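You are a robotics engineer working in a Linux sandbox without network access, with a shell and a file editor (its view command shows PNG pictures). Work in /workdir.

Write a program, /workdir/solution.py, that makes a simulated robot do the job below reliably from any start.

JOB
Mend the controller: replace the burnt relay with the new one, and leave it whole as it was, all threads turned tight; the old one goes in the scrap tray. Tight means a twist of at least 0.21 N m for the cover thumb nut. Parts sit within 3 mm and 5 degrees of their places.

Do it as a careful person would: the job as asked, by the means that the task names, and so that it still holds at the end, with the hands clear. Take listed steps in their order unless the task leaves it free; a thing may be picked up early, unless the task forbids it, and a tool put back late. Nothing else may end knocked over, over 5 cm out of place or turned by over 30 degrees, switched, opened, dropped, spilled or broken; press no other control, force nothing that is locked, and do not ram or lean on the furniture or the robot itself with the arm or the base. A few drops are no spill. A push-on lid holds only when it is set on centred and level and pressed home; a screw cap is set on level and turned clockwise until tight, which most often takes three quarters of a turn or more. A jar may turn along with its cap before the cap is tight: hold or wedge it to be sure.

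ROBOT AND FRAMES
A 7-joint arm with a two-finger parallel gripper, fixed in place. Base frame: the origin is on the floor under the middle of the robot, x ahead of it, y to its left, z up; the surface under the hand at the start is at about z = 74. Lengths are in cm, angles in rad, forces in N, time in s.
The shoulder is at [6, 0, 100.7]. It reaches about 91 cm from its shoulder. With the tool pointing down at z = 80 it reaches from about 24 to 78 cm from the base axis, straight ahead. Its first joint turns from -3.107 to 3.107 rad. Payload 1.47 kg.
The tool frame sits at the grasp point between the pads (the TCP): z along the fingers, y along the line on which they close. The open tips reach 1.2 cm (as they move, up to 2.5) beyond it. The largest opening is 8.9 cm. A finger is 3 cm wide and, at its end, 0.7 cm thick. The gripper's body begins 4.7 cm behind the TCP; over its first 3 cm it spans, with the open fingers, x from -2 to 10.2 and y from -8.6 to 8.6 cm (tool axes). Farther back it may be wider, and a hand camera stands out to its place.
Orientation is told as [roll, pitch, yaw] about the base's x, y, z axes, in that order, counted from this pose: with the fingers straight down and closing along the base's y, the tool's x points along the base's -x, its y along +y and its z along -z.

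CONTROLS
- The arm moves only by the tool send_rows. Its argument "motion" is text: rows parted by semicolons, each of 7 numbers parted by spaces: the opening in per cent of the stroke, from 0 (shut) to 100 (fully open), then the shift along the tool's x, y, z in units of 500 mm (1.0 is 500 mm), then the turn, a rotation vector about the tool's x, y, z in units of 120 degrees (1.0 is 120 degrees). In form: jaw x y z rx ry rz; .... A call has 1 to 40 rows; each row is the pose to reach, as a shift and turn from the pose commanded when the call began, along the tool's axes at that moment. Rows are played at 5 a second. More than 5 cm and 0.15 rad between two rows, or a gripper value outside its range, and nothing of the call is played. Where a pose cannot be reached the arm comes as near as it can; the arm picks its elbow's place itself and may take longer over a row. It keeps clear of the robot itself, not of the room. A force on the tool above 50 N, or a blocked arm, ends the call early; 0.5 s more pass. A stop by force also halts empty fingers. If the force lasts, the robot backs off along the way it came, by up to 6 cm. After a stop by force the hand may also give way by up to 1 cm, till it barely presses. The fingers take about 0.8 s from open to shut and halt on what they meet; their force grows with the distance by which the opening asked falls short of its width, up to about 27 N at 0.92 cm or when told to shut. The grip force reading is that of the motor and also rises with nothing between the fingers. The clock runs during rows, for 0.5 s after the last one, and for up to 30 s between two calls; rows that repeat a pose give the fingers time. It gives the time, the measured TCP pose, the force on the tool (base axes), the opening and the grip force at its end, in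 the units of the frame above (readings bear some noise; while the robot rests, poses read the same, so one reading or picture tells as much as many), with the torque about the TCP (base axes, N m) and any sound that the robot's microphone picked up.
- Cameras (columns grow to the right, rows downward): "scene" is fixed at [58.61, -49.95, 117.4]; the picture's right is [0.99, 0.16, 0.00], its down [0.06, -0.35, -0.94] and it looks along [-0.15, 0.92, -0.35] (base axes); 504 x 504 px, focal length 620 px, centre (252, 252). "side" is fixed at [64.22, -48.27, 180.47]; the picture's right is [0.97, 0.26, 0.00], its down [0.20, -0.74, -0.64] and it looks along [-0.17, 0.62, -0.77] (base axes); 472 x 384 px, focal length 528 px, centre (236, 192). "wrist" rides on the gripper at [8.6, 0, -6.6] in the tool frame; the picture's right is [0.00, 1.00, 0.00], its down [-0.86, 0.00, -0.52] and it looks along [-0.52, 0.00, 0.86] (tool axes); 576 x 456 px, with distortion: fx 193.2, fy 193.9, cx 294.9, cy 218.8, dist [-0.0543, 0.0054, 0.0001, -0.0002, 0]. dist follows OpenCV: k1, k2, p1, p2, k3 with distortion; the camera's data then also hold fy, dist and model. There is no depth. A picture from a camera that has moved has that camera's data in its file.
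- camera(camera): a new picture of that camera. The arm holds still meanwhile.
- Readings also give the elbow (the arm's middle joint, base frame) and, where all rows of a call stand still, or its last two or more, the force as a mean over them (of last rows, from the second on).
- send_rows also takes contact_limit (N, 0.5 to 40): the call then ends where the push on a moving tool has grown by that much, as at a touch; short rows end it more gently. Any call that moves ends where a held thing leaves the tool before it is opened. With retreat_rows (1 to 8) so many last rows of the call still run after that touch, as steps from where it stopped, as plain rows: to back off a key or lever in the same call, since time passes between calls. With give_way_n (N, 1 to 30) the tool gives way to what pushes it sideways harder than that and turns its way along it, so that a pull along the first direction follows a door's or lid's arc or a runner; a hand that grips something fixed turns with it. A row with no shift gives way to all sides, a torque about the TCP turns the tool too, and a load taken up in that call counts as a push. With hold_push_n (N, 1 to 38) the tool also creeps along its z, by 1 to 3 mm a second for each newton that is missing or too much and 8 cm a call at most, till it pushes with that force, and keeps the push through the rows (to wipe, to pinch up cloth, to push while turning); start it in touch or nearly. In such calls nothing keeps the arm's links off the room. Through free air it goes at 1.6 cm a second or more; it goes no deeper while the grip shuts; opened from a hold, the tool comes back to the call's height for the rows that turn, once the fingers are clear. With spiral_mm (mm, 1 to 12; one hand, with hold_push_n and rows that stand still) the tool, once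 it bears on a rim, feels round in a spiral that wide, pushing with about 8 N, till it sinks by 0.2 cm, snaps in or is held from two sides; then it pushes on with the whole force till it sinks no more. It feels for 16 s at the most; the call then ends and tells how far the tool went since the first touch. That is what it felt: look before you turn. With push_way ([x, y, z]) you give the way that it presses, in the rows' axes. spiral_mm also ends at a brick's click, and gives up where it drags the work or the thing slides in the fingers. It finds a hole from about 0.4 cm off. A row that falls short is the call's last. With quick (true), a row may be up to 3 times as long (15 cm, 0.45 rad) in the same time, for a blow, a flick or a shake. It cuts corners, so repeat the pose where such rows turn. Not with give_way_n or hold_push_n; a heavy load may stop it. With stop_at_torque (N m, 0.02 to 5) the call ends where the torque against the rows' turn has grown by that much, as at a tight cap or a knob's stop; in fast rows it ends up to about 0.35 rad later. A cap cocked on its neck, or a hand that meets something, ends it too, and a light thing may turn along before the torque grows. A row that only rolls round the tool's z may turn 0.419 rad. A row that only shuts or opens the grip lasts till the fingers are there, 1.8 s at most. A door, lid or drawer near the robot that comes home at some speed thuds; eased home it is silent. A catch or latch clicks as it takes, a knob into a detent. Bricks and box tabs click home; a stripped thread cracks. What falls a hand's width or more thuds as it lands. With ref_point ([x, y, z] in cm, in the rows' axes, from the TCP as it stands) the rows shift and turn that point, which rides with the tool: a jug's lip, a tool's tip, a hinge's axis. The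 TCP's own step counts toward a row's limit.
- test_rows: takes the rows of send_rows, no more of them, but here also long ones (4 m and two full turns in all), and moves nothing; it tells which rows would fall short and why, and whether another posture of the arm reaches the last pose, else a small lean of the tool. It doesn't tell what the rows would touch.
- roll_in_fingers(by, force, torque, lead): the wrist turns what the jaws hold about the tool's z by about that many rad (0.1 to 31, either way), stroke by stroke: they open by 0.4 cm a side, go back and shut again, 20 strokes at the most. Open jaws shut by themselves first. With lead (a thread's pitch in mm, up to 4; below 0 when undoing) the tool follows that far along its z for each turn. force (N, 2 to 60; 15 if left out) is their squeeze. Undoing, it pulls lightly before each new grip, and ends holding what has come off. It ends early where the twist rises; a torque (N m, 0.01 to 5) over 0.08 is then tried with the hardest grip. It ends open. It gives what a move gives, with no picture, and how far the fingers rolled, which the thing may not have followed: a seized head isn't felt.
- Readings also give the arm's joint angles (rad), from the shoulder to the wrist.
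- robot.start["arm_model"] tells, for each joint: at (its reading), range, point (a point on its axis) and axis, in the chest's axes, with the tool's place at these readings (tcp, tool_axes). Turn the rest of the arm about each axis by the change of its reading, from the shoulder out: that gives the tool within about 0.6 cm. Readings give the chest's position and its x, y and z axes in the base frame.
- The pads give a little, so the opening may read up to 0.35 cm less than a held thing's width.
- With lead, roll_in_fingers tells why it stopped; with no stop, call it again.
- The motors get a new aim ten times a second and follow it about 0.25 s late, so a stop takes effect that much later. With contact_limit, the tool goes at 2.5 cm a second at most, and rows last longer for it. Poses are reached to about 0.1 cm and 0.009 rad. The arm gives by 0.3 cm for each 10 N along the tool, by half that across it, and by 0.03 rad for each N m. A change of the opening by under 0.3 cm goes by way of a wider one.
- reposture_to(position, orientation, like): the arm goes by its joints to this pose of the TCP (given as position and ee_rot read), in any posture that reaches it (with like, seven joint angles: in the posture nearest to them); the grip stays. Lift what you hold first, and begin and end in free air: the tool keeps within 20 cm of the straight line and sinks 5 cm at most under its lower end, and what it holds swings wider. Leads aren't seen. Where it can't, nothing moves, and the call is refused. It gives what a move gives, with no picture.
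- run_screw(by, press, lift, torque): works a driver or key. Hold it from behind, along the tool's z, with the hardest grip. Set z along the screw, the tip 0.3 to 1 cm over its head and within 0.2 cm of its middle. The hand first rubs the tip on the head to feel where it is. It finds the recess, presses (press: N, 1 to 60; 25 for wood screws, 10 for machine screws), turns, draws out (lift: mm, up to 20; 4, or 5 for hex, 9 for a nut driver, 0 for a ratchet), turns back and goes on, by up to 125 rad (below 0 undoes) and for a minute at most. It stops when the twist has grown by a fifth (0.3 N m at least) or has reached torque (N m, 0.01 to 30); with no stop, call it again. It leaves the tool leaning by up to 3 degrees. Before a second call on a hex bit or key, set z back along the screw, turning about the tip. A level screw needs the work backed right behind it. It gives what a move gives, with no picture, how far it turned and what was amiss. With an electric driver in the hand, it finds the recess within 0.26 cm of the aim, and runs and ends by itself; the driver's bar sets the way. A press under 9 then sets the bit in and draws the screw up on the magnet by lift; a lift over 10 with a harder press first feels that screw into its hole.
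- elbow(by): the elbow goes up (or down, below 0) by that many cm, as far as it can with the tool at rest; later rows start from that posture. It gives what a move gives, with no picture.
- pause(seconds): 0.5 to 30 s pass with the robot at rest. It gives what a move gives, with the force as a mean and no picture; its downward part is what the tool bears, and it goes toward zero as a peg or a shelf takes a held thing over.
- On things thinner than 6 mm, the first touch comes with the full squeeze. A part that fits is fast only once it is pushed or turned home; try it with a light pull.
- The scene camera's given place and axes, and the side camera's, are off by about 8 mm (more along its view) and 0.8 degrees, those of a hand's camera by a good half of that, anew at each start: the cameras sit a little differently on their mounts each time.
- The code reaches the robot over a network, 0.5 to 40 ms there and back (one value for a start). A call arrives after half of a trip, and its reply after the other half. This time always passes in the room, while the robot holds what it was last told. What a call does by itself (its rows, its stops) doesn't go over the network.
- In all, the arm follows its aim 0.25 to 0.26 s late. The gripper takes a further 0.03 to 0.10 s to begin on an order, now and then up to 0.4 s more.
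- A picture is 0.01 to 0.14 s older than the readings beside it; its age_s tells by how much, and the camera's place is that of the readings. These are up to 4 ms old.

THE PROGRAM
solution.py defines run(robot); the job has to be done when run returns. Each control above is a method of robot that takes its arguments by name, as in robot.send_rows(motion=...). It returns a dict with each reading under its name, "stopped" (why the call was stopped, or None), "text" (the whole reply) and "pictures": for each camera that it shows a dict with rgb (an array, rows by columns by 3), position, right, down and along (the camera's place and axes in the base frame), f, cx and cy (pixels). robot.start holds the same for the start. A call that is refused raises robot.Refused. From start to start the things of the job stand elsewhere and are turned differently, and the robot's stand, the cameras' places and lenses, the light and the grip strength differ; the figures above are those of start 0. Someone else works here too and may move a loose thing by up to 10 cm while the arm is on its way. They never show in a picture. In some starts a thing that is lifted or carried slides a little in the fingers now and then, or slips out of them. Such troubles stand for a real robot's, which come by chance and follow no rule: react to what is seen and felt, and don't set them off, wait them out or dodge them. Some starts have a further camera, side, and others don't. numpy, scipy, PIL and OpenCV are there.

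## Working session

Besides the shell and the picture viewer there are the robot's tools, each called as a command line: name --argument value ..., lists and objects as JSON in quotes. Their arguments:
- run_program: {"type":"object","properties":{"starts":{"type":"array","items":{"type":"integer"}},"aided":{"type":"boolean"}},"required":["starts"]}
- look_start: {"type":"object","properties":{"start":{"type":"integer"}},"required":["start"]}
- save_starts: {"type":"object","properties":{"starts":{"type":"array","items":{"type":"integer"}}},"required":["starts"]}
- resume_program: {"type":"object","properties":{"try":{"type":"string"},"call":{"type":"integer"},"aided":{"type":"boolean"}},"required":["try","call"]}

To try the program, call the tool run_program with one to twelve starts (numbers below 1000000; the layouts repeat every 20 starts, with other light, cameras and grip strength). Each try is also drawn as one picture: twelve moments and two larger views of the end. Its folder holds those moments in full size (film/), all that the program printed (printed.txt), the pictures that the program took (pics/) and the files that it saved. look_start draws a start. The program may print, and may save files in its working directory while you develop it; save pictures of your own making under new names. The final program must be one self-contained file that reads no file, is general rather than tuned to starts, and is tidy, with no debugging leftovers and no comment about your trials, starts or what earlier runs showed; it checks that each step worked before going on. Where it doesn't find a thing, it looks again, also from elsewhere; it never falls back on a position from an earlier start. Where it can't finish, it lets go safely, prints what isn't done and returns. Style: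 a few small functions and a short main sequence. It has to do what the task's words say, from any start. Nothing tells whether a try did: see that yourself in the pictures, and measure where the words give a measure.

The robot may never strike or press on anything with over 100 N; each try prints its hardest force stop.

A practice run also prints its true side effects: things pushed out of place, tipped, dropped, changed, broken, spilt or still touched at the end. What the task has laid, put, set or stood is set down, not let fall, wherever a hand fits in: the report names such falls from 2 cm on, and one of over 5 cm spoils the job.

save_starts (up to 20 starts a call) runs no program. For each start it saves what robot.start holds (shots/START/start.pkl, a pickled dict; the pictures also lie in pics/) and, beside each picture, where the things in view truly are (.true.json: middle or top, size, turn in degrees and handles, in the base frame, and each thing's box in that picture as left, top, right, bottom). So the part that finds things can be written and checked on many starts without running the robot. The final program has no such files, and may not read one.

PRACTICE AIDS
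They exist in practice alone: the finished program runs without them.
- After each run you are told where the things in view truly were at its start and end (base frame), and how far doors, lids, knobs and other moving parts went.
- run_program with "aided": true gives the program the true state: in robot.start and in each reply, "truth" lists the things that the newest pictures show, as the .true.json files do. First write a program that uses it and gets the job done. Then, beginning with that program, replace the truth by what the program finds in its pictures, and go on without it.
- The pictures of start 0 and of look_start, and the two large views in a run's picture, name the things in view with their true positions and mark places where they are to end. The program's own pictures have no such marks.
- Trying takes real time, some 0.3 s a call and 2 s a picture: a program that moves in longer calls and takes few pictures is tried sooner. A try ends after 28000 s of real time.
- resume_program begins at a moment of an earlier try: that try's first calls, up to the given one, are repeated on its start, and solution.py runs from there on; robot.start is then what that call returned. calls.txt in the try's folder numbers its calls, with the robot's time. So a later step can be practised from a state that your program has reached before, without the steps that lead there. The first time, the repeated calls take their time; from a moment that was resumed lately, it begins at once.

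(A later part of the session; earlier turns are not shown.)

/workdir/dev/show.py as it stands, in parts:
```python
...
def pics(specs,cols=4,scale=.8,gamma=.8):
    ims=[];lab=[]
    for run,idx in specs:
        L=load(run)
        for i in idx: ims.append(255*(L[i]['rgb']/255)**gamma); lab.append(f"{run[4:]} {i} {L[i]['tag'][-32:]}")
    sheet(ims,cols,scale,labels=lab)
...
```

```bash
cd /workdir/runs/017_start0; grep -n "=====\|!!" trace.txt | cut -c1-200; awk '/===== plug_in/,0' trace.txt | cut -c1-230 | head -150
```

```text
1:    0.0 ===== find_controller [] []
18:   24.4 ===== OK
19:   24.4 ===== survey [] ERR [-0.02 -0.02 -0.04] yaw -0.04
30:   36.1 ===== OK
31:   36.1 ===== take_off ['right thumb nut'] ERR [-0.02 -0.02 -0.04] yaw -0.04
101:  152.1 ===== OK
102:  152.1 ===== take_off ['left thumb nut'] ERR [-0.04 -0.01 -0.04] yaw -0.07
172:  270.2 ===== OK
173:  270.2 ===== take_off ['cover'] ERR [-0.01 -0.01 -0.04] yaw -0.03
203:  308.7 ===== OK
204:  308.7 ===== take_off ['keeper bar'] ERR [-0.02 -0.01 -0.04] yaw -0.04
233:  347.3 ===== OK
234:  347.3 ===== scrap [] ERR [-0.03 -0.05 -0.04] yaw -0.07
289:  408.8 ===== OK
290:  408.8 ===== plug_in [] ERR [-0.03 -0.05 -0.04] yaw -0.03
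332:  466.9 ===== OK
333:  466.9 ===== put_back ['keeper bar', 6.3] ERR [-0.04 -0.06 -0.04] yaw -0.05
400:  579.7 !! Trouble: the keeper bar does not go into its seat
440:  633.6 !! Trouble: it slipped out of the fingers
487:  708.1 !! Trouble: it slipped out of the fingers
522:  772.1 !! grasp something is in the way of the keeper bar
523:  772.1 !! Trouble: something is in the way of the keeper bar
547:  813.8 !! grasp something is in the way of the keeper bar
548:  813.8 !! Trouble: something is in the way of the keeper bar
571:  840.8 !! grasp something is in the way of the keeper bar
572:  840.8 !! Trouble: something is in the way of the keeper bar
577:  846.5 ===== FAILED
  408.8 ===== plug_in [] ERR [-0.03 -0.05 -0.04] yaw -0.03
  410.4     elbow {'by': 20} [24.95  5.88 12.07  0.    0.   -0.  ] F [-0.6, 0.0, 0.5] Mz -0.02 w 5.02 q [ 0.35 -0.26  1.13 -1.82] ['out of reach, approached as far as the arm can: row 1']
  412.5    measure_case>look_from>look>travel>move   [ 2.58  0.15 16.98 -0.   -0.    0.  ] F [0.1, -0.6, 0.6] Mz 0.01 w 5.02 q [ 0.49 -0.19  1.03 -1.48] 
  412.5    PIC 40 plug_in>measure_case>look_from>look
  415.9    measure_case>look_from>look>travel>move   [ 0.06 -5.58 16.93  0.    0.   -1.57] F [-0.2, -0.7, 0.0] Mz 0.02 w 5.02 q [ 0.36 -0.06  0.95  0.05] 
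  415.9    PIC 41 plug_in>measure_case>look_from>look
  415.9 * measure_case ERR [-0.04 -0.06 -0.04] yaw -0.05 cpu 0.2
  419.6    find>inspect>look>travel>move   [46.58 -8.68 12.01 -0.   -0.   -1.38] F [-0.2, -0.3, -0.4] Mz -0.01 w 5.02 q [ 0.09 -0.07  1.11 -0.94] 
  419.6    PIC 42 plug_in>find>inspect>look
  421.2    find>inspect>look>travel>move   [39.04 -4.89 12.38 -0.   -0.   -1.38] F [0.0, -0.5, 0.4] Mz 0.01 w 5.02 q [ 0.12 -0.08  1.06 -0.81] 
  421.2    PIC 43 plug_in>find>inspect>look
  421.2 * spot new relay [39.17 -4.78  0.    0.    0.   -1.36] ERR [ 0.08 -0.01  0.  ] yaw -0.1 tilt 0/0 cpu 2.4
  421.2 * find new relay [39.17 -4.78  0.    0.    0.   -1.36] ERR [ 0.08 -0.01  0.  ] yaw -0.1 tilt 0/0 cpu 2.7
  425.4    take>grasp>find>inspect>look>travel>move   [46.54 -8.54 11.84  0.01 -0.   -1.36] F [-0.8, 0.2, -0.2] Mz 0.03 w 5.02 q [ 0.1  -0.07  1.09 -0.96] 
  425.4    PIC 44 plug_in>take>grasp>find>inspect>look
  427.0    take>grasp>find>inspect>look>travel>move   [39.13 -4.85 12.   -0.    0.   -1.37] F [-0.7, 0.5, 0.7] Mz 0.0 w 5.02 q [ 0.12 -0.08  1.06 -0.82] 
  427.0    PIC 45 plug_in>take>grasp>find>inspect>look
  427.0 * spot new relay [39.16 -4.75 -0.    0.    0.   -1.36] ERR [ 0.07  0.02 -0.  ] yaw -0.2 tilt 0/0 cpu 2.4
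  427.0 * find new relay [39.16 -4.75 -0.    0.    0.   -1.36] ERR [ 0.07  0.02 -0.  ] yaw -0.2 tilt 0/0 cpu 2.9
  431.0    take>grasp>travel>move   [39.18 -4.77 12.13  0.    0.   -1.37] F [-0.5, -0.5, 0.8] Mz -0.01 w 5.02 q [ 0.12 -0.08  1.05 -0.82] 
  434.8    take>grasp>move  {'contact_limit': 4} [39.14 -4.79  4.93  0.    0.   -1.36] F [-0.6, 0.2, 0.7] Mz -0.02 w 5.02 q [ 0.12 -0.1   0.9  -0.82] 
  434.8    PIC 46 plug_in>take>grasp>look
  436.6    take>grasp>fingers   [39.14 -4.79  4.94  0.    0.   -1.36] F [1.3, 0.5, -1.5] Mz 0.01 w 3.41 q [ 0.12 -0.1   0.9  -0.82] 
  436.6 * grasp new relay held [-0.02  0.   -4.94  0.   -0.    0.  ] cpu 3.3
  438.8    take>lift>rise>move  {'contact_limit': 30} [39.15 -4.74  7.57  0.    0.   -1.36] F [-0.4, -0.6, -0.9] Mz 0.0 w 3.41 q [ 0.12 -0.09  0.96 -0.82] 
  440.5    seat>carry>travel>rise>move   [39.22 -4.77 14.62  0.    0.   -1.36] F [0.8, -0.2, -0.7] Mz 0.02 w 3.41 q [ 0.13 -0.08  1.11 -0.83] 
  444.6    seat>carry>travel>move   [-0.01  0.25 14.28 -0.01  0.   -0.01] F [-1.3, 0.3, -0.1] Mz -0.05 w 3.41 q [ 0.53 -0.24  0.98 -1.4 ] 
  444.6    PIC 47 plug_in>seat>carry>has_slid>look
  444.6 * has_slid False [0.22 0.52] new relay held [-0.02  0.   -4.94  0.   -0.    0.  ] ERR [-3.06 -0.06  1.74] yaw -1.5 tilt 0/65 cpu 0.6
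  446.9    seat>lower>move  {'contact_limit': 4} [-0.02  0.12 12.27 -0.01  0.    0.  ] F [0.5, 0.5, 0.5] Mz -0.03 w 3.41 q [ 0.52 -0.26  0.93 -1.39] ['stopped in row 5: the force on the tool changed by as much as was asked; the co
  446.9 * lower 6.03 cpu 0.0
  446.9    PIC 48 plug_in>seat>has_slid>look
  446.9 * has_slid False [0.18 0.54] new relay held [-0.02  0.   -4.94  0.   -0.    0.  ] ERR [-3.22 -0.04  1.63] yaw -1.0 tilt 0/68 cpu 0.5
  453.6    seat  {'hold_push_n': 20, 'spiral_mm': 4} [-2.23  0.25  5.82  0.   -0.12 -0.02] F [-1.1, -1.0, 1.8] Mz 0.0 w 3.41 q [ 0.42 -0.45  0.82 -1.16] ['the tool went since the first touch: [-1.45, 1.49, -6.17]', 'stopped in row
  454.7    seat>release>let_go>fingers   [-2.19  0.32  5.81  0.   -0.12 -0.02] F [0.1, -0.6, 0.2] Mz -0.01 w 4.81 q [ 0.42 -0.45  0.83 -1.16] 
  456.8    seat>release>let_go>rise>move   [-2.27  0.36  8.78  0.   -0.12 -0.02] F [1.0, -0.1, 0.0] Mz 0.02 w 4.81 q [ 0.45 -0.41  0.89 -1.19] 
  458.1    seat>release>let_go>travel>rise>move   [-2.15  0.38 12.29  0.   -0.12 -0.02] F [0.0, -0.1, 0.5] Mz 0.03 w 4.81 q [ 0.47 -0.37  0.96 -1.23] 
  459.2    seat>release>let_go>travel>move   [-2.29  0.37 12.27  0.   -0.12 -0.02] F [0.1, 0.2, -0.2] Mz -0.01 w 4.81 q [ 0.47 -0.37  0.96 -1.22] 
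  460.8    fingers   [-2.28  0.35 12.2   0.   -0.12 -0.02] F [0.7, 0.4, -0.8] Mz 0.0 w 0.0 q [ 0.47 -0.37  0.96 -1.22] 
  461.9    move   [-0.1   0.06 10.85  0.   -0.   -0.01] F [0.3, -0.7, -0.6] Mz 0.04 w 0.0 q [ 0.5  -0.26  0.89 -1.37] 
  465.6    rise>move  {'contact_limit': 14} [-0.09 -0.03  8.79  0.    0.   -0.01] F [-0.5, -0.1, 1.0] Mz 0.01 w 0.0 q [ 0.48 -0.29  0.84 -1.35] ['stopped in row 16: the force on the tool changed by as much as was asked; the comman
  466.9    rise>move   [-0.11 -0.08 13.74  0.   -0.   -0.01] F [0.0, -0.6, -0.2] Mz 0.0 w 0.0 q [ 0.52 -0.23  0.95 -1.39] 
  466.9 ===== OK
  466.9 ===== put_back ['keeper bar', 6.3] ERR [-0.04 -0.06 -0.04] yaw -0.05
  467.8     elbow {'by': 20} [-0.11 -0.08 13.72  0.   -0.   -0.01] F [0.7, 0.5, -0.1] Mz 0.0 w 0.0 q [ 0.52 -0.23  0.95 -1.39] ['out of reach, approached as far as the arm can: row 1']
  469.1    measure_case>look_from>look>travel>move   [ 2.74 -0.07 17.11 -0.    0.   -0.01] F [0.1, -1.1, 0.9] Mz 0.03 w 0.0 q [ 0.52 -0.19  1.03 -1.48] 
  469.1    PIC 49 put_back>measure_case>look_from>look
  472.5    measure_case>look_from>look>travel>move   [-0.12 -5.49 16.9   0.    0.   -1.57] F [-0.1, 0.5, 0.0] Mz 0.0 w 0.0 q [ 0.39 -0.07  0.95  0.06] 
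  472.5    PIC 50 put_back>measure_case>look_from>look
  472.5 * measure_case ERR [-0.02 -0.05 -0.04] yaw -0.04 cpu 0.2
  476.2    take>grasp>find>inspect>look>travel>move   [-28.58 -20.51  12.15   0.     0.    -0.  ] F [-0.2, -0.1, 0.3] Mz -0.01 w 4.97 q [ 0.76 -0.1   0.79 -0.79] 
  476.2    PIC 51 put_back>take>grasp>find>inspect>look
  477.8    take>grasp>find>inspect>look>travel>move   [-33.6  -13.52  11.86   0.     0.    -0.  ] F [-0.8, 1.2, 1.2] Mz -0.03 w 4.97 q [ 0.68 -0.33  0.91 -0.65] 
  477.8    PIC 52 put_back>take>grasp>find>inspect>look
  477.8 * spot keeper bar [-32.03 -13.55   0.     0.     0.    -0.  ] ERR [ 0.01 -0.07  0.  ] yaw -0.1 tilt 0/0 cpu 0.2
  477.8 * find keeper bar [-32.03 -13.55   0.     0.     0.    -0.  ] ERR [ 0.01 -0.07  0.  ] yaw -0.1 tilt 0/0 cpu 0.5
  479.3    take>grasp>travel>move   [-33.5  -13.58  12.08  -0.01  -0.    -0.  ] F [0.5, 0.8, -0.4] Mz 0.01 w 3.77 q [ 0.68 -0.33  0.92 -0.65] 
  484.1    take>grasp>move  {'contact_limit': 4} [-33.37 -13.57   2.7    0.     0.     0.01] F [0.1, -0.5, -0.4] Mz 0.01 w 3.77 q [ 0.57 -0.47  0.72 -0.56] 
  485.2    take>grasp>settle   [-33.54 -13.54   2.61   0.     0.    -0.  ] F [-0.5, -1.0, -0.9] Mz 0.0 w 3.77 q [ 0.57 -0.48  0.72 -0.55] 
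  485.2    PIC 53 put_back>take>grasp>look
  486.6    take>grasp>fingers   [-33.54 -13.54   2.62   0.     0.    -0.  ] F [0.0, -0.1, -0.7] Mz -0.01 w 2.2 q [ 0.57 -0.48  0.72 -0.55] 
  486.6 * grasp keeper bar held [ 1.51  0.   -2.62 -0.    0.    0.  ] cpu 0.8
  488.8    take>lift>rise>move  {'contact_limit': 30} [-33.57 -13.51   5.16   0.     0.    -0.  ] F [-0.8, -0.1, -1.3] Mz 0.01 w 2.2 q [ 0.6  -0.43  0.77 -0.58] 
  490.5    seat>carry>travel>rise>move   [-33.71 -13.64  12.25   0.     0.    -0.  ] F [0.0, 0.3, -1.5] Mz -0.01 w 2.2 q [ 0.68 -0.32  0.92 -0.65] 
  494.2    seat>carry>travel>move   [-1.45  0.17 12.4   0.   -0.   -0.  ] F [-0.4, -0.3, -0.8] Mz 0.0 w 2.2 q [ 0.53 -0.26  0.92 -1.36] 
  494.2    PIC 54 put_back>seat>carry>has_slid>look
  494.2 * has_slid False [0.76 0.75] keeper bar held [ 1.54 -0.02 -2.63  0.    0.01  0.  ] ERR [ 0.04  0.04 -0.03] yaw -0.2 tilt 0/0 cpu 1.9
  497.5    seat>lower>move  {'contact_limit': 4} [-1.52 -0.05 11.67 -0.   -0.01  0.  ] F [0.5, -0.2, -0.6] Mz -0.01 w 2.2 q [ 0.52 -0.27  0.91 -1.35] 
  498.6    seat>lower>settle   [-1.59  0.01 11.66 -0.   -0.01  0.  ] F [0.4, -0.3, -1.0] Mz -0.01 w 2.2 q [ 0.52 -0.28  0.91 -1.35] 
  499.7    seat>lower>settle   [-1.59  0.01 11.74  0.    0.    0.  ] F [-0.3, 0.6, -0.8] Mz 0.01 w 2.2 q [ 0.53 -0.27  0.9  -1.36] 
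  500.8    seat>lower>settle   [-1.53  0.09 11.71 -0.   -0.01 -0.  ] F [1.0, 0.8, -0.4] Mz 0.02 w 2.2 q [ 0.52 -0.27  0.92 -1.34] 
  501.9    seat>lower>settle   [-1.47  0.05 11.72 -0.   -0.01 -0.  ] F [-0.1, -0.9, 0.3] Mz 0.01 w 2.2 q [ 0.52 -0.27  0.92 -1.34] 
  503.1    seat>lower>settle   [-1.53 -0.07 11.7   0.    0.    0.  ] F [-0.5, 0.3, -0.5] Mz 0.02 w 2.2 q [ 0.53 -0.27  0.9  -1.36] 
  504.2    seat>lower>settle   [-1.5   0.01 11.73 -0.   -0.01  0.  ] F [-0.3, -0.8, -1.0] Mz -0.01 w 2.2 q [ 0.53 -0.27  0.92 -1.35] 
  506.8    seat>lower>rise>move  {'contact_limit': 3.5} [-1.54  0.04  9.72 -0.   -0.01  0.  ] F [0.6, 0.1, 0.4] Mz 0.0 w 2.2 q [ 0.51 -0.3   0.87 -1.33] ['stopped in row 10: the force on the tool changed by as much as was asked; t
  506.8 * lower 0.8 cpu 0.1
  506.8    PIC 55 put_back>seat>has_slid>look
  506.8 * has_slid False [0.73 0.74] keeper bar held [ 1.52  0.02 -2.65 -0.    0.   -0.  ] ERR [ 0.02  0.01 -0.01] yaw 0.1 tilt 0/0 cpu 2.0
  515.6    seat  {'hold_push_n': 8, 'spiral_mm': 4} [-1.48 -0.16  9.72  0.02 -0.    0.  ] F [0.6, -0.6, 0.7] Mz 0.0 w 2.2 q [ 0.52 -0.29  0.84 -1.33] ['the tool went since the first touch: [-0.11, -0.21, 0.02]', 'stopped in row 3:
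  517.9    seat>rise>move   [-1.52 -0.13 12.72  0.02 -0.    0.  ] F [-0.6, 0.4, -1.3] Mz 0.01 w 2.2 q [ 0.54 -0.26  0.9  -1.36] 
  519.0    seat>carry>travel>move   [-1.51 -0.02 12.28 -0.   -0.01  0.  ] F [0.5, -0.1, -1.3] Mz 0.0 w 2.2 q [ 0.53 -0.27  0.93 -1.35] 
  519.0    PIC 56 put_back>seat>carry>has_slid>look
  519.0 * has_slid False [0.76 0.76] keeper bar held [ 1.59 -0.03 -2.64  0.    0.   -0.  ] ERR [ 0.03 -0.03 -0.05] yaw -0.1 tilt 0/0 cpu 1.8
  522.0    seat>lower>move  {'contact_limit': 4} [-1.58  0.08 11.74  0.   -0.    0.  ] F [0.2, 0.3, -0.3] Mz -0.03 w 2.2 q [ 0.53 -0.28  0.91 -1.35] 
  524.6    seat>lower>rise>move  {'contact_limit': 3.5} [-1.5  -0.    9.72  0.   -0.    0.  ] F [-0.1, -0.1, 0.0] Mz 0.01 w 2.2 q [ 0.52 -0.3   0.87 -1.33] ['stopped in row 10: the force on the tool changed by as much as was asked
  524.6 * lower 0.78 cpu 0.0
  524.6    PIC 57 put_back>seat>has_slid>look
  524.6 * has_slid False [0.72 0.77] keeper bar held [ 1.53  0.   -2.65 -0.    0.   -0.  ] ERR [-0.01  0.02 -0.02] yaw -0.1 tilt 0/0 cpu 1.8
  533.2    seat  {'hold_push_n': 8, 'spiral_mm': 4} [-1.47 -0.14  9.74  0.02 -0.    0.  ] F [-1.1, -0.1, 1.3] Mz -0.02 w 2.2 q [ 0.52 -0.3   0.83 -1.33] ['the tool went since the first touch: [-0.14, -0.16, 0.02]', 'stopped in row
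  535.5    seat>rise>move   [-1.37 -0.13 12.73  0.02 -0.    0.  ] F [-0.4, 0.5, 0.2] Mz -0.03 w 2.2 q [ 0.54 -0.26  0.9  -1.36] 
  536.7    seat>carry>travel>move   [-1.59 -0.11 12.22 -0.   -0.01  0.  ] F [-0.7, 0.4, 0.0] Mz 0.01 w 2.2 q [ 0.54 -0.27  0.92 -1.35] 
  536.7    PIC 58 put_back>seat>carry>has_slid>look
  536.7 * has_slid False [0.76 0.77] keeper bar held [ 1.56 -0.02 -2.64 -0.    0.   -0.  ] ERR [ 0.   -0.04 -0.01] yaw -0.0 tilt 0/0 cpu 1.9
  539.7    seat>lower>move  {'contact_limit': 4} [-1.62  0.04 11.83  0.   -0.    0.  ] F [1.4, -1.1, -1.6] Mz 0.0 w 2.2 q [ 0.53 -0.28  0.92 -1.35] 
  542.3    seat>lower>rise>move  {'contact_limit': 3.5} [-1.58  0.08  9.74  0.   -0.    0.  ] F [0.6, -0.9, 0.3] Mz 0.01 w 2.2 q [ 0.52 -0.3   0.87 -1.33] ['stopped in row 10: the force on the tool changed by as much as was asked;
  542.3 * lower 0.81 cpu 0.0
  542.3    PIC 59 put_back>seat>has_slid>look
  542.3 * has_slid False [0.78 0.79] keeper bar held [ 1.56 -0.01 -2.66 -0.    0.01 -0.  ] ERR [ 0.08 -0.04 -0.01] yaw -0.0 tilt 0/0 cpu 1.4
  560.8    seat  {'hold_push_n': 8, 'spiral_mm': 4} [-1.71 -0.11  9.61  0.02 -0.02 -0.  ] F [7.3, -7.2, 9.5] Mz -0.03 w 2.2 q [ 0.52 -0.32  0.84 -1.31] ['the tool went since the first touch: [-0.24, -0.04, -0.09]']
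  563.1    seat>rise>move   [-2.6  -0.3  12.01  0.01 -0.01  0.01] F [0.6, -0.2, 0.3] Mz 0.02 w 2.2 q [ 0.55 -0.28  0.9  -1.33] 
  564.3    seat>carry>travel>move   [-1.57  0.08 12.34  0.    0.    0.  ] F [-0.5, -0.8, -0.1] Mz -0.01 w 2.2 q [ 0.55 -0.27  0.93 -1.36] 
  564.3    PIC 60 put_back>seat>carry>has_slid>look
  564.3 * has_slid False [0.7  0.76] keeper bar held [ 1.63 -0.01 -2.6   0.   -0.    0.  ] ERR [ 0.01 -0.04 -0.06] yaw 0.2 tilt 0/1 cpu 1.4
  567.0    seat>lower>move  {'contact_limit': 4} [-1.63  0.   11.72  0.    0.    0.  ] F [-0.3, -0.3, -0.4] Mz -0.02 w 2.2 q [ 0.54 -0.28  0.91 -1.35] 
  569.6    seat>lower>rise>move  {'contact_limit': 3.5} [-1.71 -0.07  9.65 -0.01 -0.    0.  ] F [1.3, -0.3, 1.0] Mz 0.02 w 2.2 q [ 0.53 -0.3   0.87 -1.33] ['stopped in row 11: the force on the tool changed by as much as was asked;
  569.6 * lower 0.75 cpu 0.0
  569.6    PIC 61 put_back>seat>has_slid>look
  569.6 * has_slid False [0.81 0.82] keeper bar held [ 1.7  -0.   -2.58 -0.   -0.   -0.  ] ERR [ 0.15  0.   -0.03] yaw -0.1 tilt 0/1 cpu 1.8
  577.3    seat  {'hold_push_n': 8, 'spiral_mm': 4} [-1.57 -0.23  9.64  0.02  0.    0.  ] F [1.1, 0.8, 0.6] Mz 0.07 w 2.2 q [ 0.53 -0.3   0.83 -1.33] ['the tool went since the first touch: [-0.07, -0.22, 0.0]', 'stopped in row 3: 
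  579.7    seat>rise>move   [-1.58 -0.33 12.73  0.02  0.    0.  ] F [-0.9, 0.7, -0.1] Mz -0.03 w 2.2 q [ 0.56 -0.26  0.9  -1.36] 
  579.7 !! Trouble: the keeper bar does not go into its seat
  579.7 * free_place keeper bar [-32.  -13.5   0.    0.    0.   -0. ] cpu 0.0
  583.4    lay_aside>put>carry>travel>move   [-33.69 -13.53  12.19   0.     0.     0.  ] F [-0.2, -0.5, -1.1] Mz 0.03 w 2.2 q [ 0.71 -0.34  0.92 -0.64] 
  583.4    PIC 62 recover>lay_aside>put>carry>has_slid>look
  583.4 * has_slid False [0.84 0.84] keeper bar held [ 1.66  0.01 -2.57 -0.   -0.01  0.  ] ERR [ 0.07  0.04 -0.08] yaw 0.1 tilt 0/1 cpu 1.8
  588.9    lay_aside>put>lower>move  {'contact_limit': 4} [-33.69 -13.33   5.37  -0.01   0.01   0.  ] F [0.4, 0.5, 0.0] Mz 0.01 w 2.2 q [ 0.64 -0.44  0.78 -0.58] 
  590.0    lay_aside>put>lower>settle   [-33.6  -13.47   5.45   0.     0.     0.  ] F [0.0, 0.6, -0.8] Mz 0.04 w 2.2 q [ 0.63 -0.45  0.78 -0.57] 
  591.1    lay_aside>put>lower>settle   [-33.69 -13.57   5.3   -0.     0.     0.  ] F [-0.3, 0.2, -1.2] Mz 0.03 w 2.2 q [ 0.63 -0.45  0.77 -0.57] 
  592.2    lay_aside>put>lower>settle   [-33.6  -13.49   5.41   0.01   0.01  -0.01] F [0.5, -0.1, 0.0] Mz 0.0 w 2.2 q [ 0.63 -0.45  0.76 -0.56] 
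  593.4    lay_aside>put>lower>settle   [-33.6  -13.46   5.4   -0.01   0.01   0.  ] F [0.0, 0.3, -0.6] Mz 0.01 w 2.2 q [ 0.64 -0.44  0.78 -0.58] 
  596.7    lay_aside>put>lower>rise>move  {'contact_limit': 3.5} [-33.69 -13.51   2.58  -0.01   0.01   0.  ] F [-0.8, -0.1, 1.6] Mz 0.0 w 2.2 q [ 0.6  -0.49  0.72 -0.55] ['stopped in row 14: the force on the tool changed by as muc
  596.7 * lower 0.0 cpu 0.0
  597.9    lay_aside>put>release>let_go>fingers   [-33.69 -13.51   2.58  -0.01   0.01   0.  ] F [0.9, -0.2, 0.1] Mz 0.01 w 3.62 q [ 0.6  -0.49  0.72 -0.55] 
  600.0    lay_aside>put>release>let_go>rise>move   [-33.69 -13.44   5.6   -0.01   0.01   0.  ] F [-0.6, 0.8, 0.1] Mz -0.04 w 3.62 q [ 0.64 -0.44  0.78 -0.58] 
  601.7    lay_aside>put>release>let_go>travel>rise>move   [-33.75 -13.53  12.03  -0.     0.01  -0.  ] F [-0.6, 0.0, -0.5] Mz -0.02 w 3.62 q [ 0.71 -0.34  0.91 -0.64] 
  602.8    lay_aside>put>release>let_go>travel>move   [-33.69 -13.44  12.15  -0.     0.01  -0.  ] F [0.3, 0.1, 0.3] Mz 0.02 w 3.62 q [ 0.71 -0.34  0.91 -0.65] 
  603.7    let_go>fingers   [-33.69 -13.45  12.14  -0.     0.01  -0.  ] F [0.4, -0.2, 1.0] Mz 0.02 w 3.62 q [ 0.71 -0.34  0.91 -0.65] 
  605.8    let_go>rise>move   [-33.62 -13.43  15.1   -0.     0.01  -0.  ] F [0.2, 0.5, -0.1] Mz -0.01 w 3.62 q [ 0.74 -0.29  0.98 -0.68] 
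  607.0    let_go>travel>move   [-33.62 -13.43  15.09  -0.     0.01  -0.  ] F [-0.5, 0.3, 0.8] Mz -0.02 w 3.62 q [ 0.74 -0.29  0.98 -0.68] 
  608.3    rise>move   [-33.66 -13.49  20.98  -0.     0.01  -0.  ] F [-0.4, -0.1, 0.7] Mz 0.02 w 3.62 q [ 0.78 -0.22  1.12 -0.72] 
  609.5     elbow {'by': 20} [-33.66 -13.48  21.    -0.     0.01  -0.  ] F [-0.3, 0.0, -0.6] Mz -0.03 w 3.62 q [ 0.21 -0.04  1.1  -0.85] ['out of reach, approached as far as the arm can: row 1']
  612.5    measure_case>look_from>look>travel>move   [ 2.78  0.06 17.04 -0.   -0.    0.  ] F [0.4, -0.1, -0.6] Mz -0.04 w 3.62 q [-0.1   0.03  1.02 -1.64] 
  612.5    PIC 63 put_back>measure_case>look_from>look
  615.9    measure_case>look_from>look>travel>move   [-0.16 -5.51 16.98  0.    0.01 -1.57] F [-0.1, -0.5, 0.1] Mz -0.01 w 3.62 q [-0.19  0.03  0.95 -0.01] 
  615.9    PIC 64 put_back>measure_case>look_from>look
  615.9 * measure_case ERR [ 0.   -0.02 -0.04] yaw 0.29 cpu 0.2
  619.4    take>grasp>find>inspect>look>travel>move   [-28.5  -20.25  12.13  -0.01  -0.    -0.  ] F [0.1, 0.2, 1.0] Mz 0.0 w 4.97 q [ 0.22 -0.02  0.8  -0.86] 
  619.4    PIC 65 put_back>take>grasp>find>inspect>look
  620.9    take>grasp>find>inspect>look>travel>move   [-33.69 -13.16  12.1    0.    -0.    -0.  ] F [0.3, 0.6, -0.6] Mz -0.05 w 4.97 q [ 0.12 -0.06  0.87 -0.84] 
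  620.9    PIC 66 put_back>take>grasp>find>inspect>look
  620.9 * spot keeper bar [-32.18 -13.24   0.     0.     0.    -0.01] ERR [0.   0.02 0.  ] yaw -0.1 tilt 0/0 cpu 0.2
  620.9 * find keeper bar [-32.18 -13.24   0.     0.     0.    -0.01] ERR [0.   0.02 0.  ] yaw -0.1 tilt 0/0 cpu 0.4
  622.5    take>grasp>travel>move   [-33.66 -13.27  12.09   0.    -0.    -0.01] F [-0.4, -0.2, -0.7] Mz -0.03 w 3.78 q [ 0.12 -0.06  0.87 -0.83] 
  627.2    take>grasp>move  {'contact_limit': 4} [-33.66 -13.37   2.58  -0.     0.    -0.  ] F [0.6, 1.4, 0.1] Mz 0.01 w 3.78 q [ 0.13 -0.1   0.65 -0.81] 
  628.3    take>grasp>settle   [-33.69 -13.22   2.57  -0.     0.    -0.  ] F [0.7, -0.1, 0.3] Mz -0.01 w 3.78 q [ 0.13 -0.1   0.65 -0.81] 
  628.3    PIC 67 put_back>take>grasp>look
  629.7    take>grasp>fingers   [-33.7  -13.22   2.58  -0.     0.    -0.  ] F [-0.5, 0.5, -1.0] Mz 0.0 w 2.22 q [ 0.13 -0.1   0.65 -0.81] 
  629.7 * grasp keeper bar held [ 1.52  0.   -2.58 -0.   -0.    0.  ] cpu 0.6
  631.8    take>lift>rise>move  {'contact_limit': 30} [-33.68 -13.22   5.12  -0.     0.    -0.  ] F [1.0, 0.5, -0.5] Mz 0.0 w 2.22 q [ 0.14 -0.09  0.71 -0.82] 
  633.6    seat>carry>travel>rise>move   [-33.75 -13.19  12.07  -0.     0.    -0.  ] F [0.7, 0.1, 0.7] Mz 0.01 w 0.0 q [ 0.17 -0.07  0.88 -0.83] 
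```

```bash
cd /workdir/dev; cat show.py
```

```text
import sys
from u2 import *
def view(e): return View(e,e['w'],*e['calibration'])
def pics(specs,cols=4,scale=.8,gamma=.8):
    ims=[];lab=[]
    for run,idx in specs:
        L=load(run)
        for i in idx: ims.append(255*(L[i]['rgb']/255)**gamma); lab.append(f"{run[4:]} {i} {L[i]['tag'][-32:]}")
    sheet(ims,cols,scale,labels=lab)
PARTS={p.name:p for p in (COVER,HOLDER,BAR,RELAY,BURNT,TRAY,*NUTS.values())}
def mock(e):
    b=Bench.__new__(Bench); b.case,b.slot,b.bumps,b.fitted=e['case'],e['slot'],[],set(); b.where={PARTS[k]:T for k,T in e['where'].items()}; b.where.setdefault(HOLDER,b.at(23.5,-8.5)); return b
def crop(v,part,T,c,r=90,sc=2):
    u=v.pixels(np.array([c],float),np.eye(4))[0].clip(0,[575,455]).astype(int)*sc; r*=sc
    v2=View.__new__(View); v2.__dict__.update(v.__dict__); v2.rgb=255*(v.rgb.clip(0)/255)**.65
    return np.pad(draw(v2,part,T,sc=sc),((r,r),(r,r),(0,0)))[u[1]:u[1]+2*r,u[0]:u[0]+2*r]
```

```bash
cd /workdir/dev; export OMP_NUM_THREADS=1; cat > a.py <<'E'
from show import *
pics([('017_start0',[46,47,48,49,50,54]),('017_start16',[])],cols=3,scale=1)
E
python a.py && echo ok; cd ../runs; for s in 1 16 19 3; do echo "--- $s"; grep -n "=====\|!!" 017_start$s/trace.txt | grep -v "OK" | cut -c1-160; done
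```

```text
ok
--- 1
1:    0.0 ===== find_controller [] []
19:   23.8 ===== survey [] ERR [0.07 0.   0.03] yaw -0.04
31:   35.4 ===== take_off ['right thumb nut'] ERR [0.07 0.   0.03] yaw -0.04
100:  146.4 ===== take_off ['left thumb nut'] ERR [0.07 0.09 0.03] yaw -0.06
169:  259.6 ===== take_off ['cover'] ERR [ 0.08 -0.    0.03] yaw -0.10
204:  302.9 ===== take_off ['keeper bar'] ERR [0.08 0.01 0.03] yaw -0.09
235:  342.2 ===== scrap [] ERR [ 0.04 -0.01  0.03] yaw -0.06
288:  402.7 ===== plug_in [] ERR [ 0.04 -0.01  0.03] yaw -0.08
322:  443.6 !! lower it slipped out of the fingers
323:  443.6 !! Trouble: it slipped out of the fingers
425:  609.7 !! Trouble: it slipped out of the fingers
470:  674.7 !! Trouble: it slipped out of the fingers
534:  760.3 !! grasp something is in the way of the new relay
535:  760.3 !! Trouble: something is in the way of the new relay
605:  853.8 !! Trouble: it slipped out of the fingers
643:  908.8 !! grasp the new relay has moved
644:  908.8 !! Trouble: the new relay has moved
650:  916.2 ===== FAILED
--- 16
1:    0.0 ===== find_controller [] []
19:   25.0 ===== survey [] ERR [-0.05  0.05 -0.01] yaw 0.05
36:   43.1 ===== take_off ['right thumb nut'] ERR [-0.05  0.05 -0.01] yaw 0.05
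103:  155.6 ===== take_off ['left thumb nut'] ERR [-0.06  0.06 -0.01] yaw 0.03
181:  281.9 ===== take_off ['cover'] ERR [-0.05  0.03 -0.01] yaw 0.03
217:  327.7 ===== take_off ['keeper bar'] ERR [-0.05  0.03 -0.01] yaw 0.03
252:  374.6 ===== scrap [] ERR [-0.07  0.03 -0.01] yaw 0.14
307:  440.6 ===== plug_in [] ERR [-0.08  0.01 -0.01] yaw 0.10
355:  504.1 !! Trouble: it slipped out of the fingers
444:  637.5 !! find the new relay is not to be seen
445:  637.5 !! Trouble: the new relay is not to be seen
558:  825.7 !! find the new relay is not to be seen
559:  825.7 !! Trouble: the new relay is not to be seen
737: 1144.6 !! grasp something is in the way of the new relay
738: 1144.6 !! Trouble: something is in the way of the new relay
867: 1373.3 !! find the new relay is not to be seen
868: 1373.3 !! Trouble: the new relay is not to be seen
--- 19
1:    0.0 ===== find_controller [] []
32:   41.0 ===== survey [] ERR [-0.05 -0.07 -0.03] yaw -0.05
46:   57.5 ===== take_off ['right thumb nut'] ERR [-0.05 -0.07 -0.03] yaw -0.05
113:  167.9 ===== take_off ['left thumb nut'] ERR [-0.05 -0.09 -0.03] yaw -0.06
187:  288.5 ===== take_off ['cover'] ERR [-0.04  0.03 -0.03] yaw -0.07
218:  328.0 ===== take_off ['keeper bar'] ERR [-0.05  0.02 -0.03] yaw 0.01
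239:  355.5 !! Trouble: it slipped out of the fingers
262:  392.8 !! grasp the fingers missed the keeper bar
263:  392.8 !! Trouble: the fingers missed the keeper bar
288:  432.5 !! grasp the fingers missed the keeper bar
289:  432.5 !! Trouble: the fingers missed the keeper bar
311:  470.5 !! grasp the fingers missed the keeper bar
312:  470.5 !! Trouble: the fingers missed the keeper bar
335:  510.6 !! grasp the fingers missed the keeper bar
336:  510.6 !! Trouble: the fingers missed the keeper bar
360:  550.6 !! grasp the fingers missed the keeper bar
361:  550.6 !! Trouble: the fingers missed the keeper bar
367:  557.7 ===== FAILED
--- 3
1:    0.0 ===== find_controller [] []
19:   23.2 ===== survey [] ERR [0.   0.05 0.03] yaw -0.03
31:   34.5 ===== take_off ['right thumb nut'] ERR [0.   0.05 0.03] yaw -0.03
101:  146.0 ===== take_off ['left thumb nut'] ERR [0.01 0.04 0.03] yaw -0.02
172:  255.2 ===== take_off ['cover'] ERR [-0.    0.05  0.03] yaw -0.03
209:  300.5 ===== take_off ['keeper bar'] ERR [0.02 0.02 0.03] yaw -0.02
253:  354.5 ===== scrap [] ERR [-0.01 -0.01  0.03] yaw -0.02
302:  409.7 ===== plug_in [] ERR [-0.01  0.02  0.03] yaw -0.03
354:  478.8 ===== put_back ['keeper bar', 6.3] ERR [-0.02  0.04  0.03] yaw 0.02
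389:  519.2 ===== put_back ['cover', 7.4] ERR [-0.01  0.01  0.03] yaw -0.02
428:  580.1 ===== screw_on [1] ERR [-0.01  0.01  0.03] yaw -0.06
452:  609.4 !! Trouble: it slipped out of the fingers
641:  730.2 !! find the right thumb nut is out of reach
642:  730.2 !! grasp the right thumb nut is out of reach
643:  730.2 !! Trouble: the right thumb nut is out of reach
677:  773.7 !! Trouble: it slipped out of the fingers
757:  908.2 ===== screw_on [-1] ERR [-0.07  0.01  0.03] yaw 0.27
```

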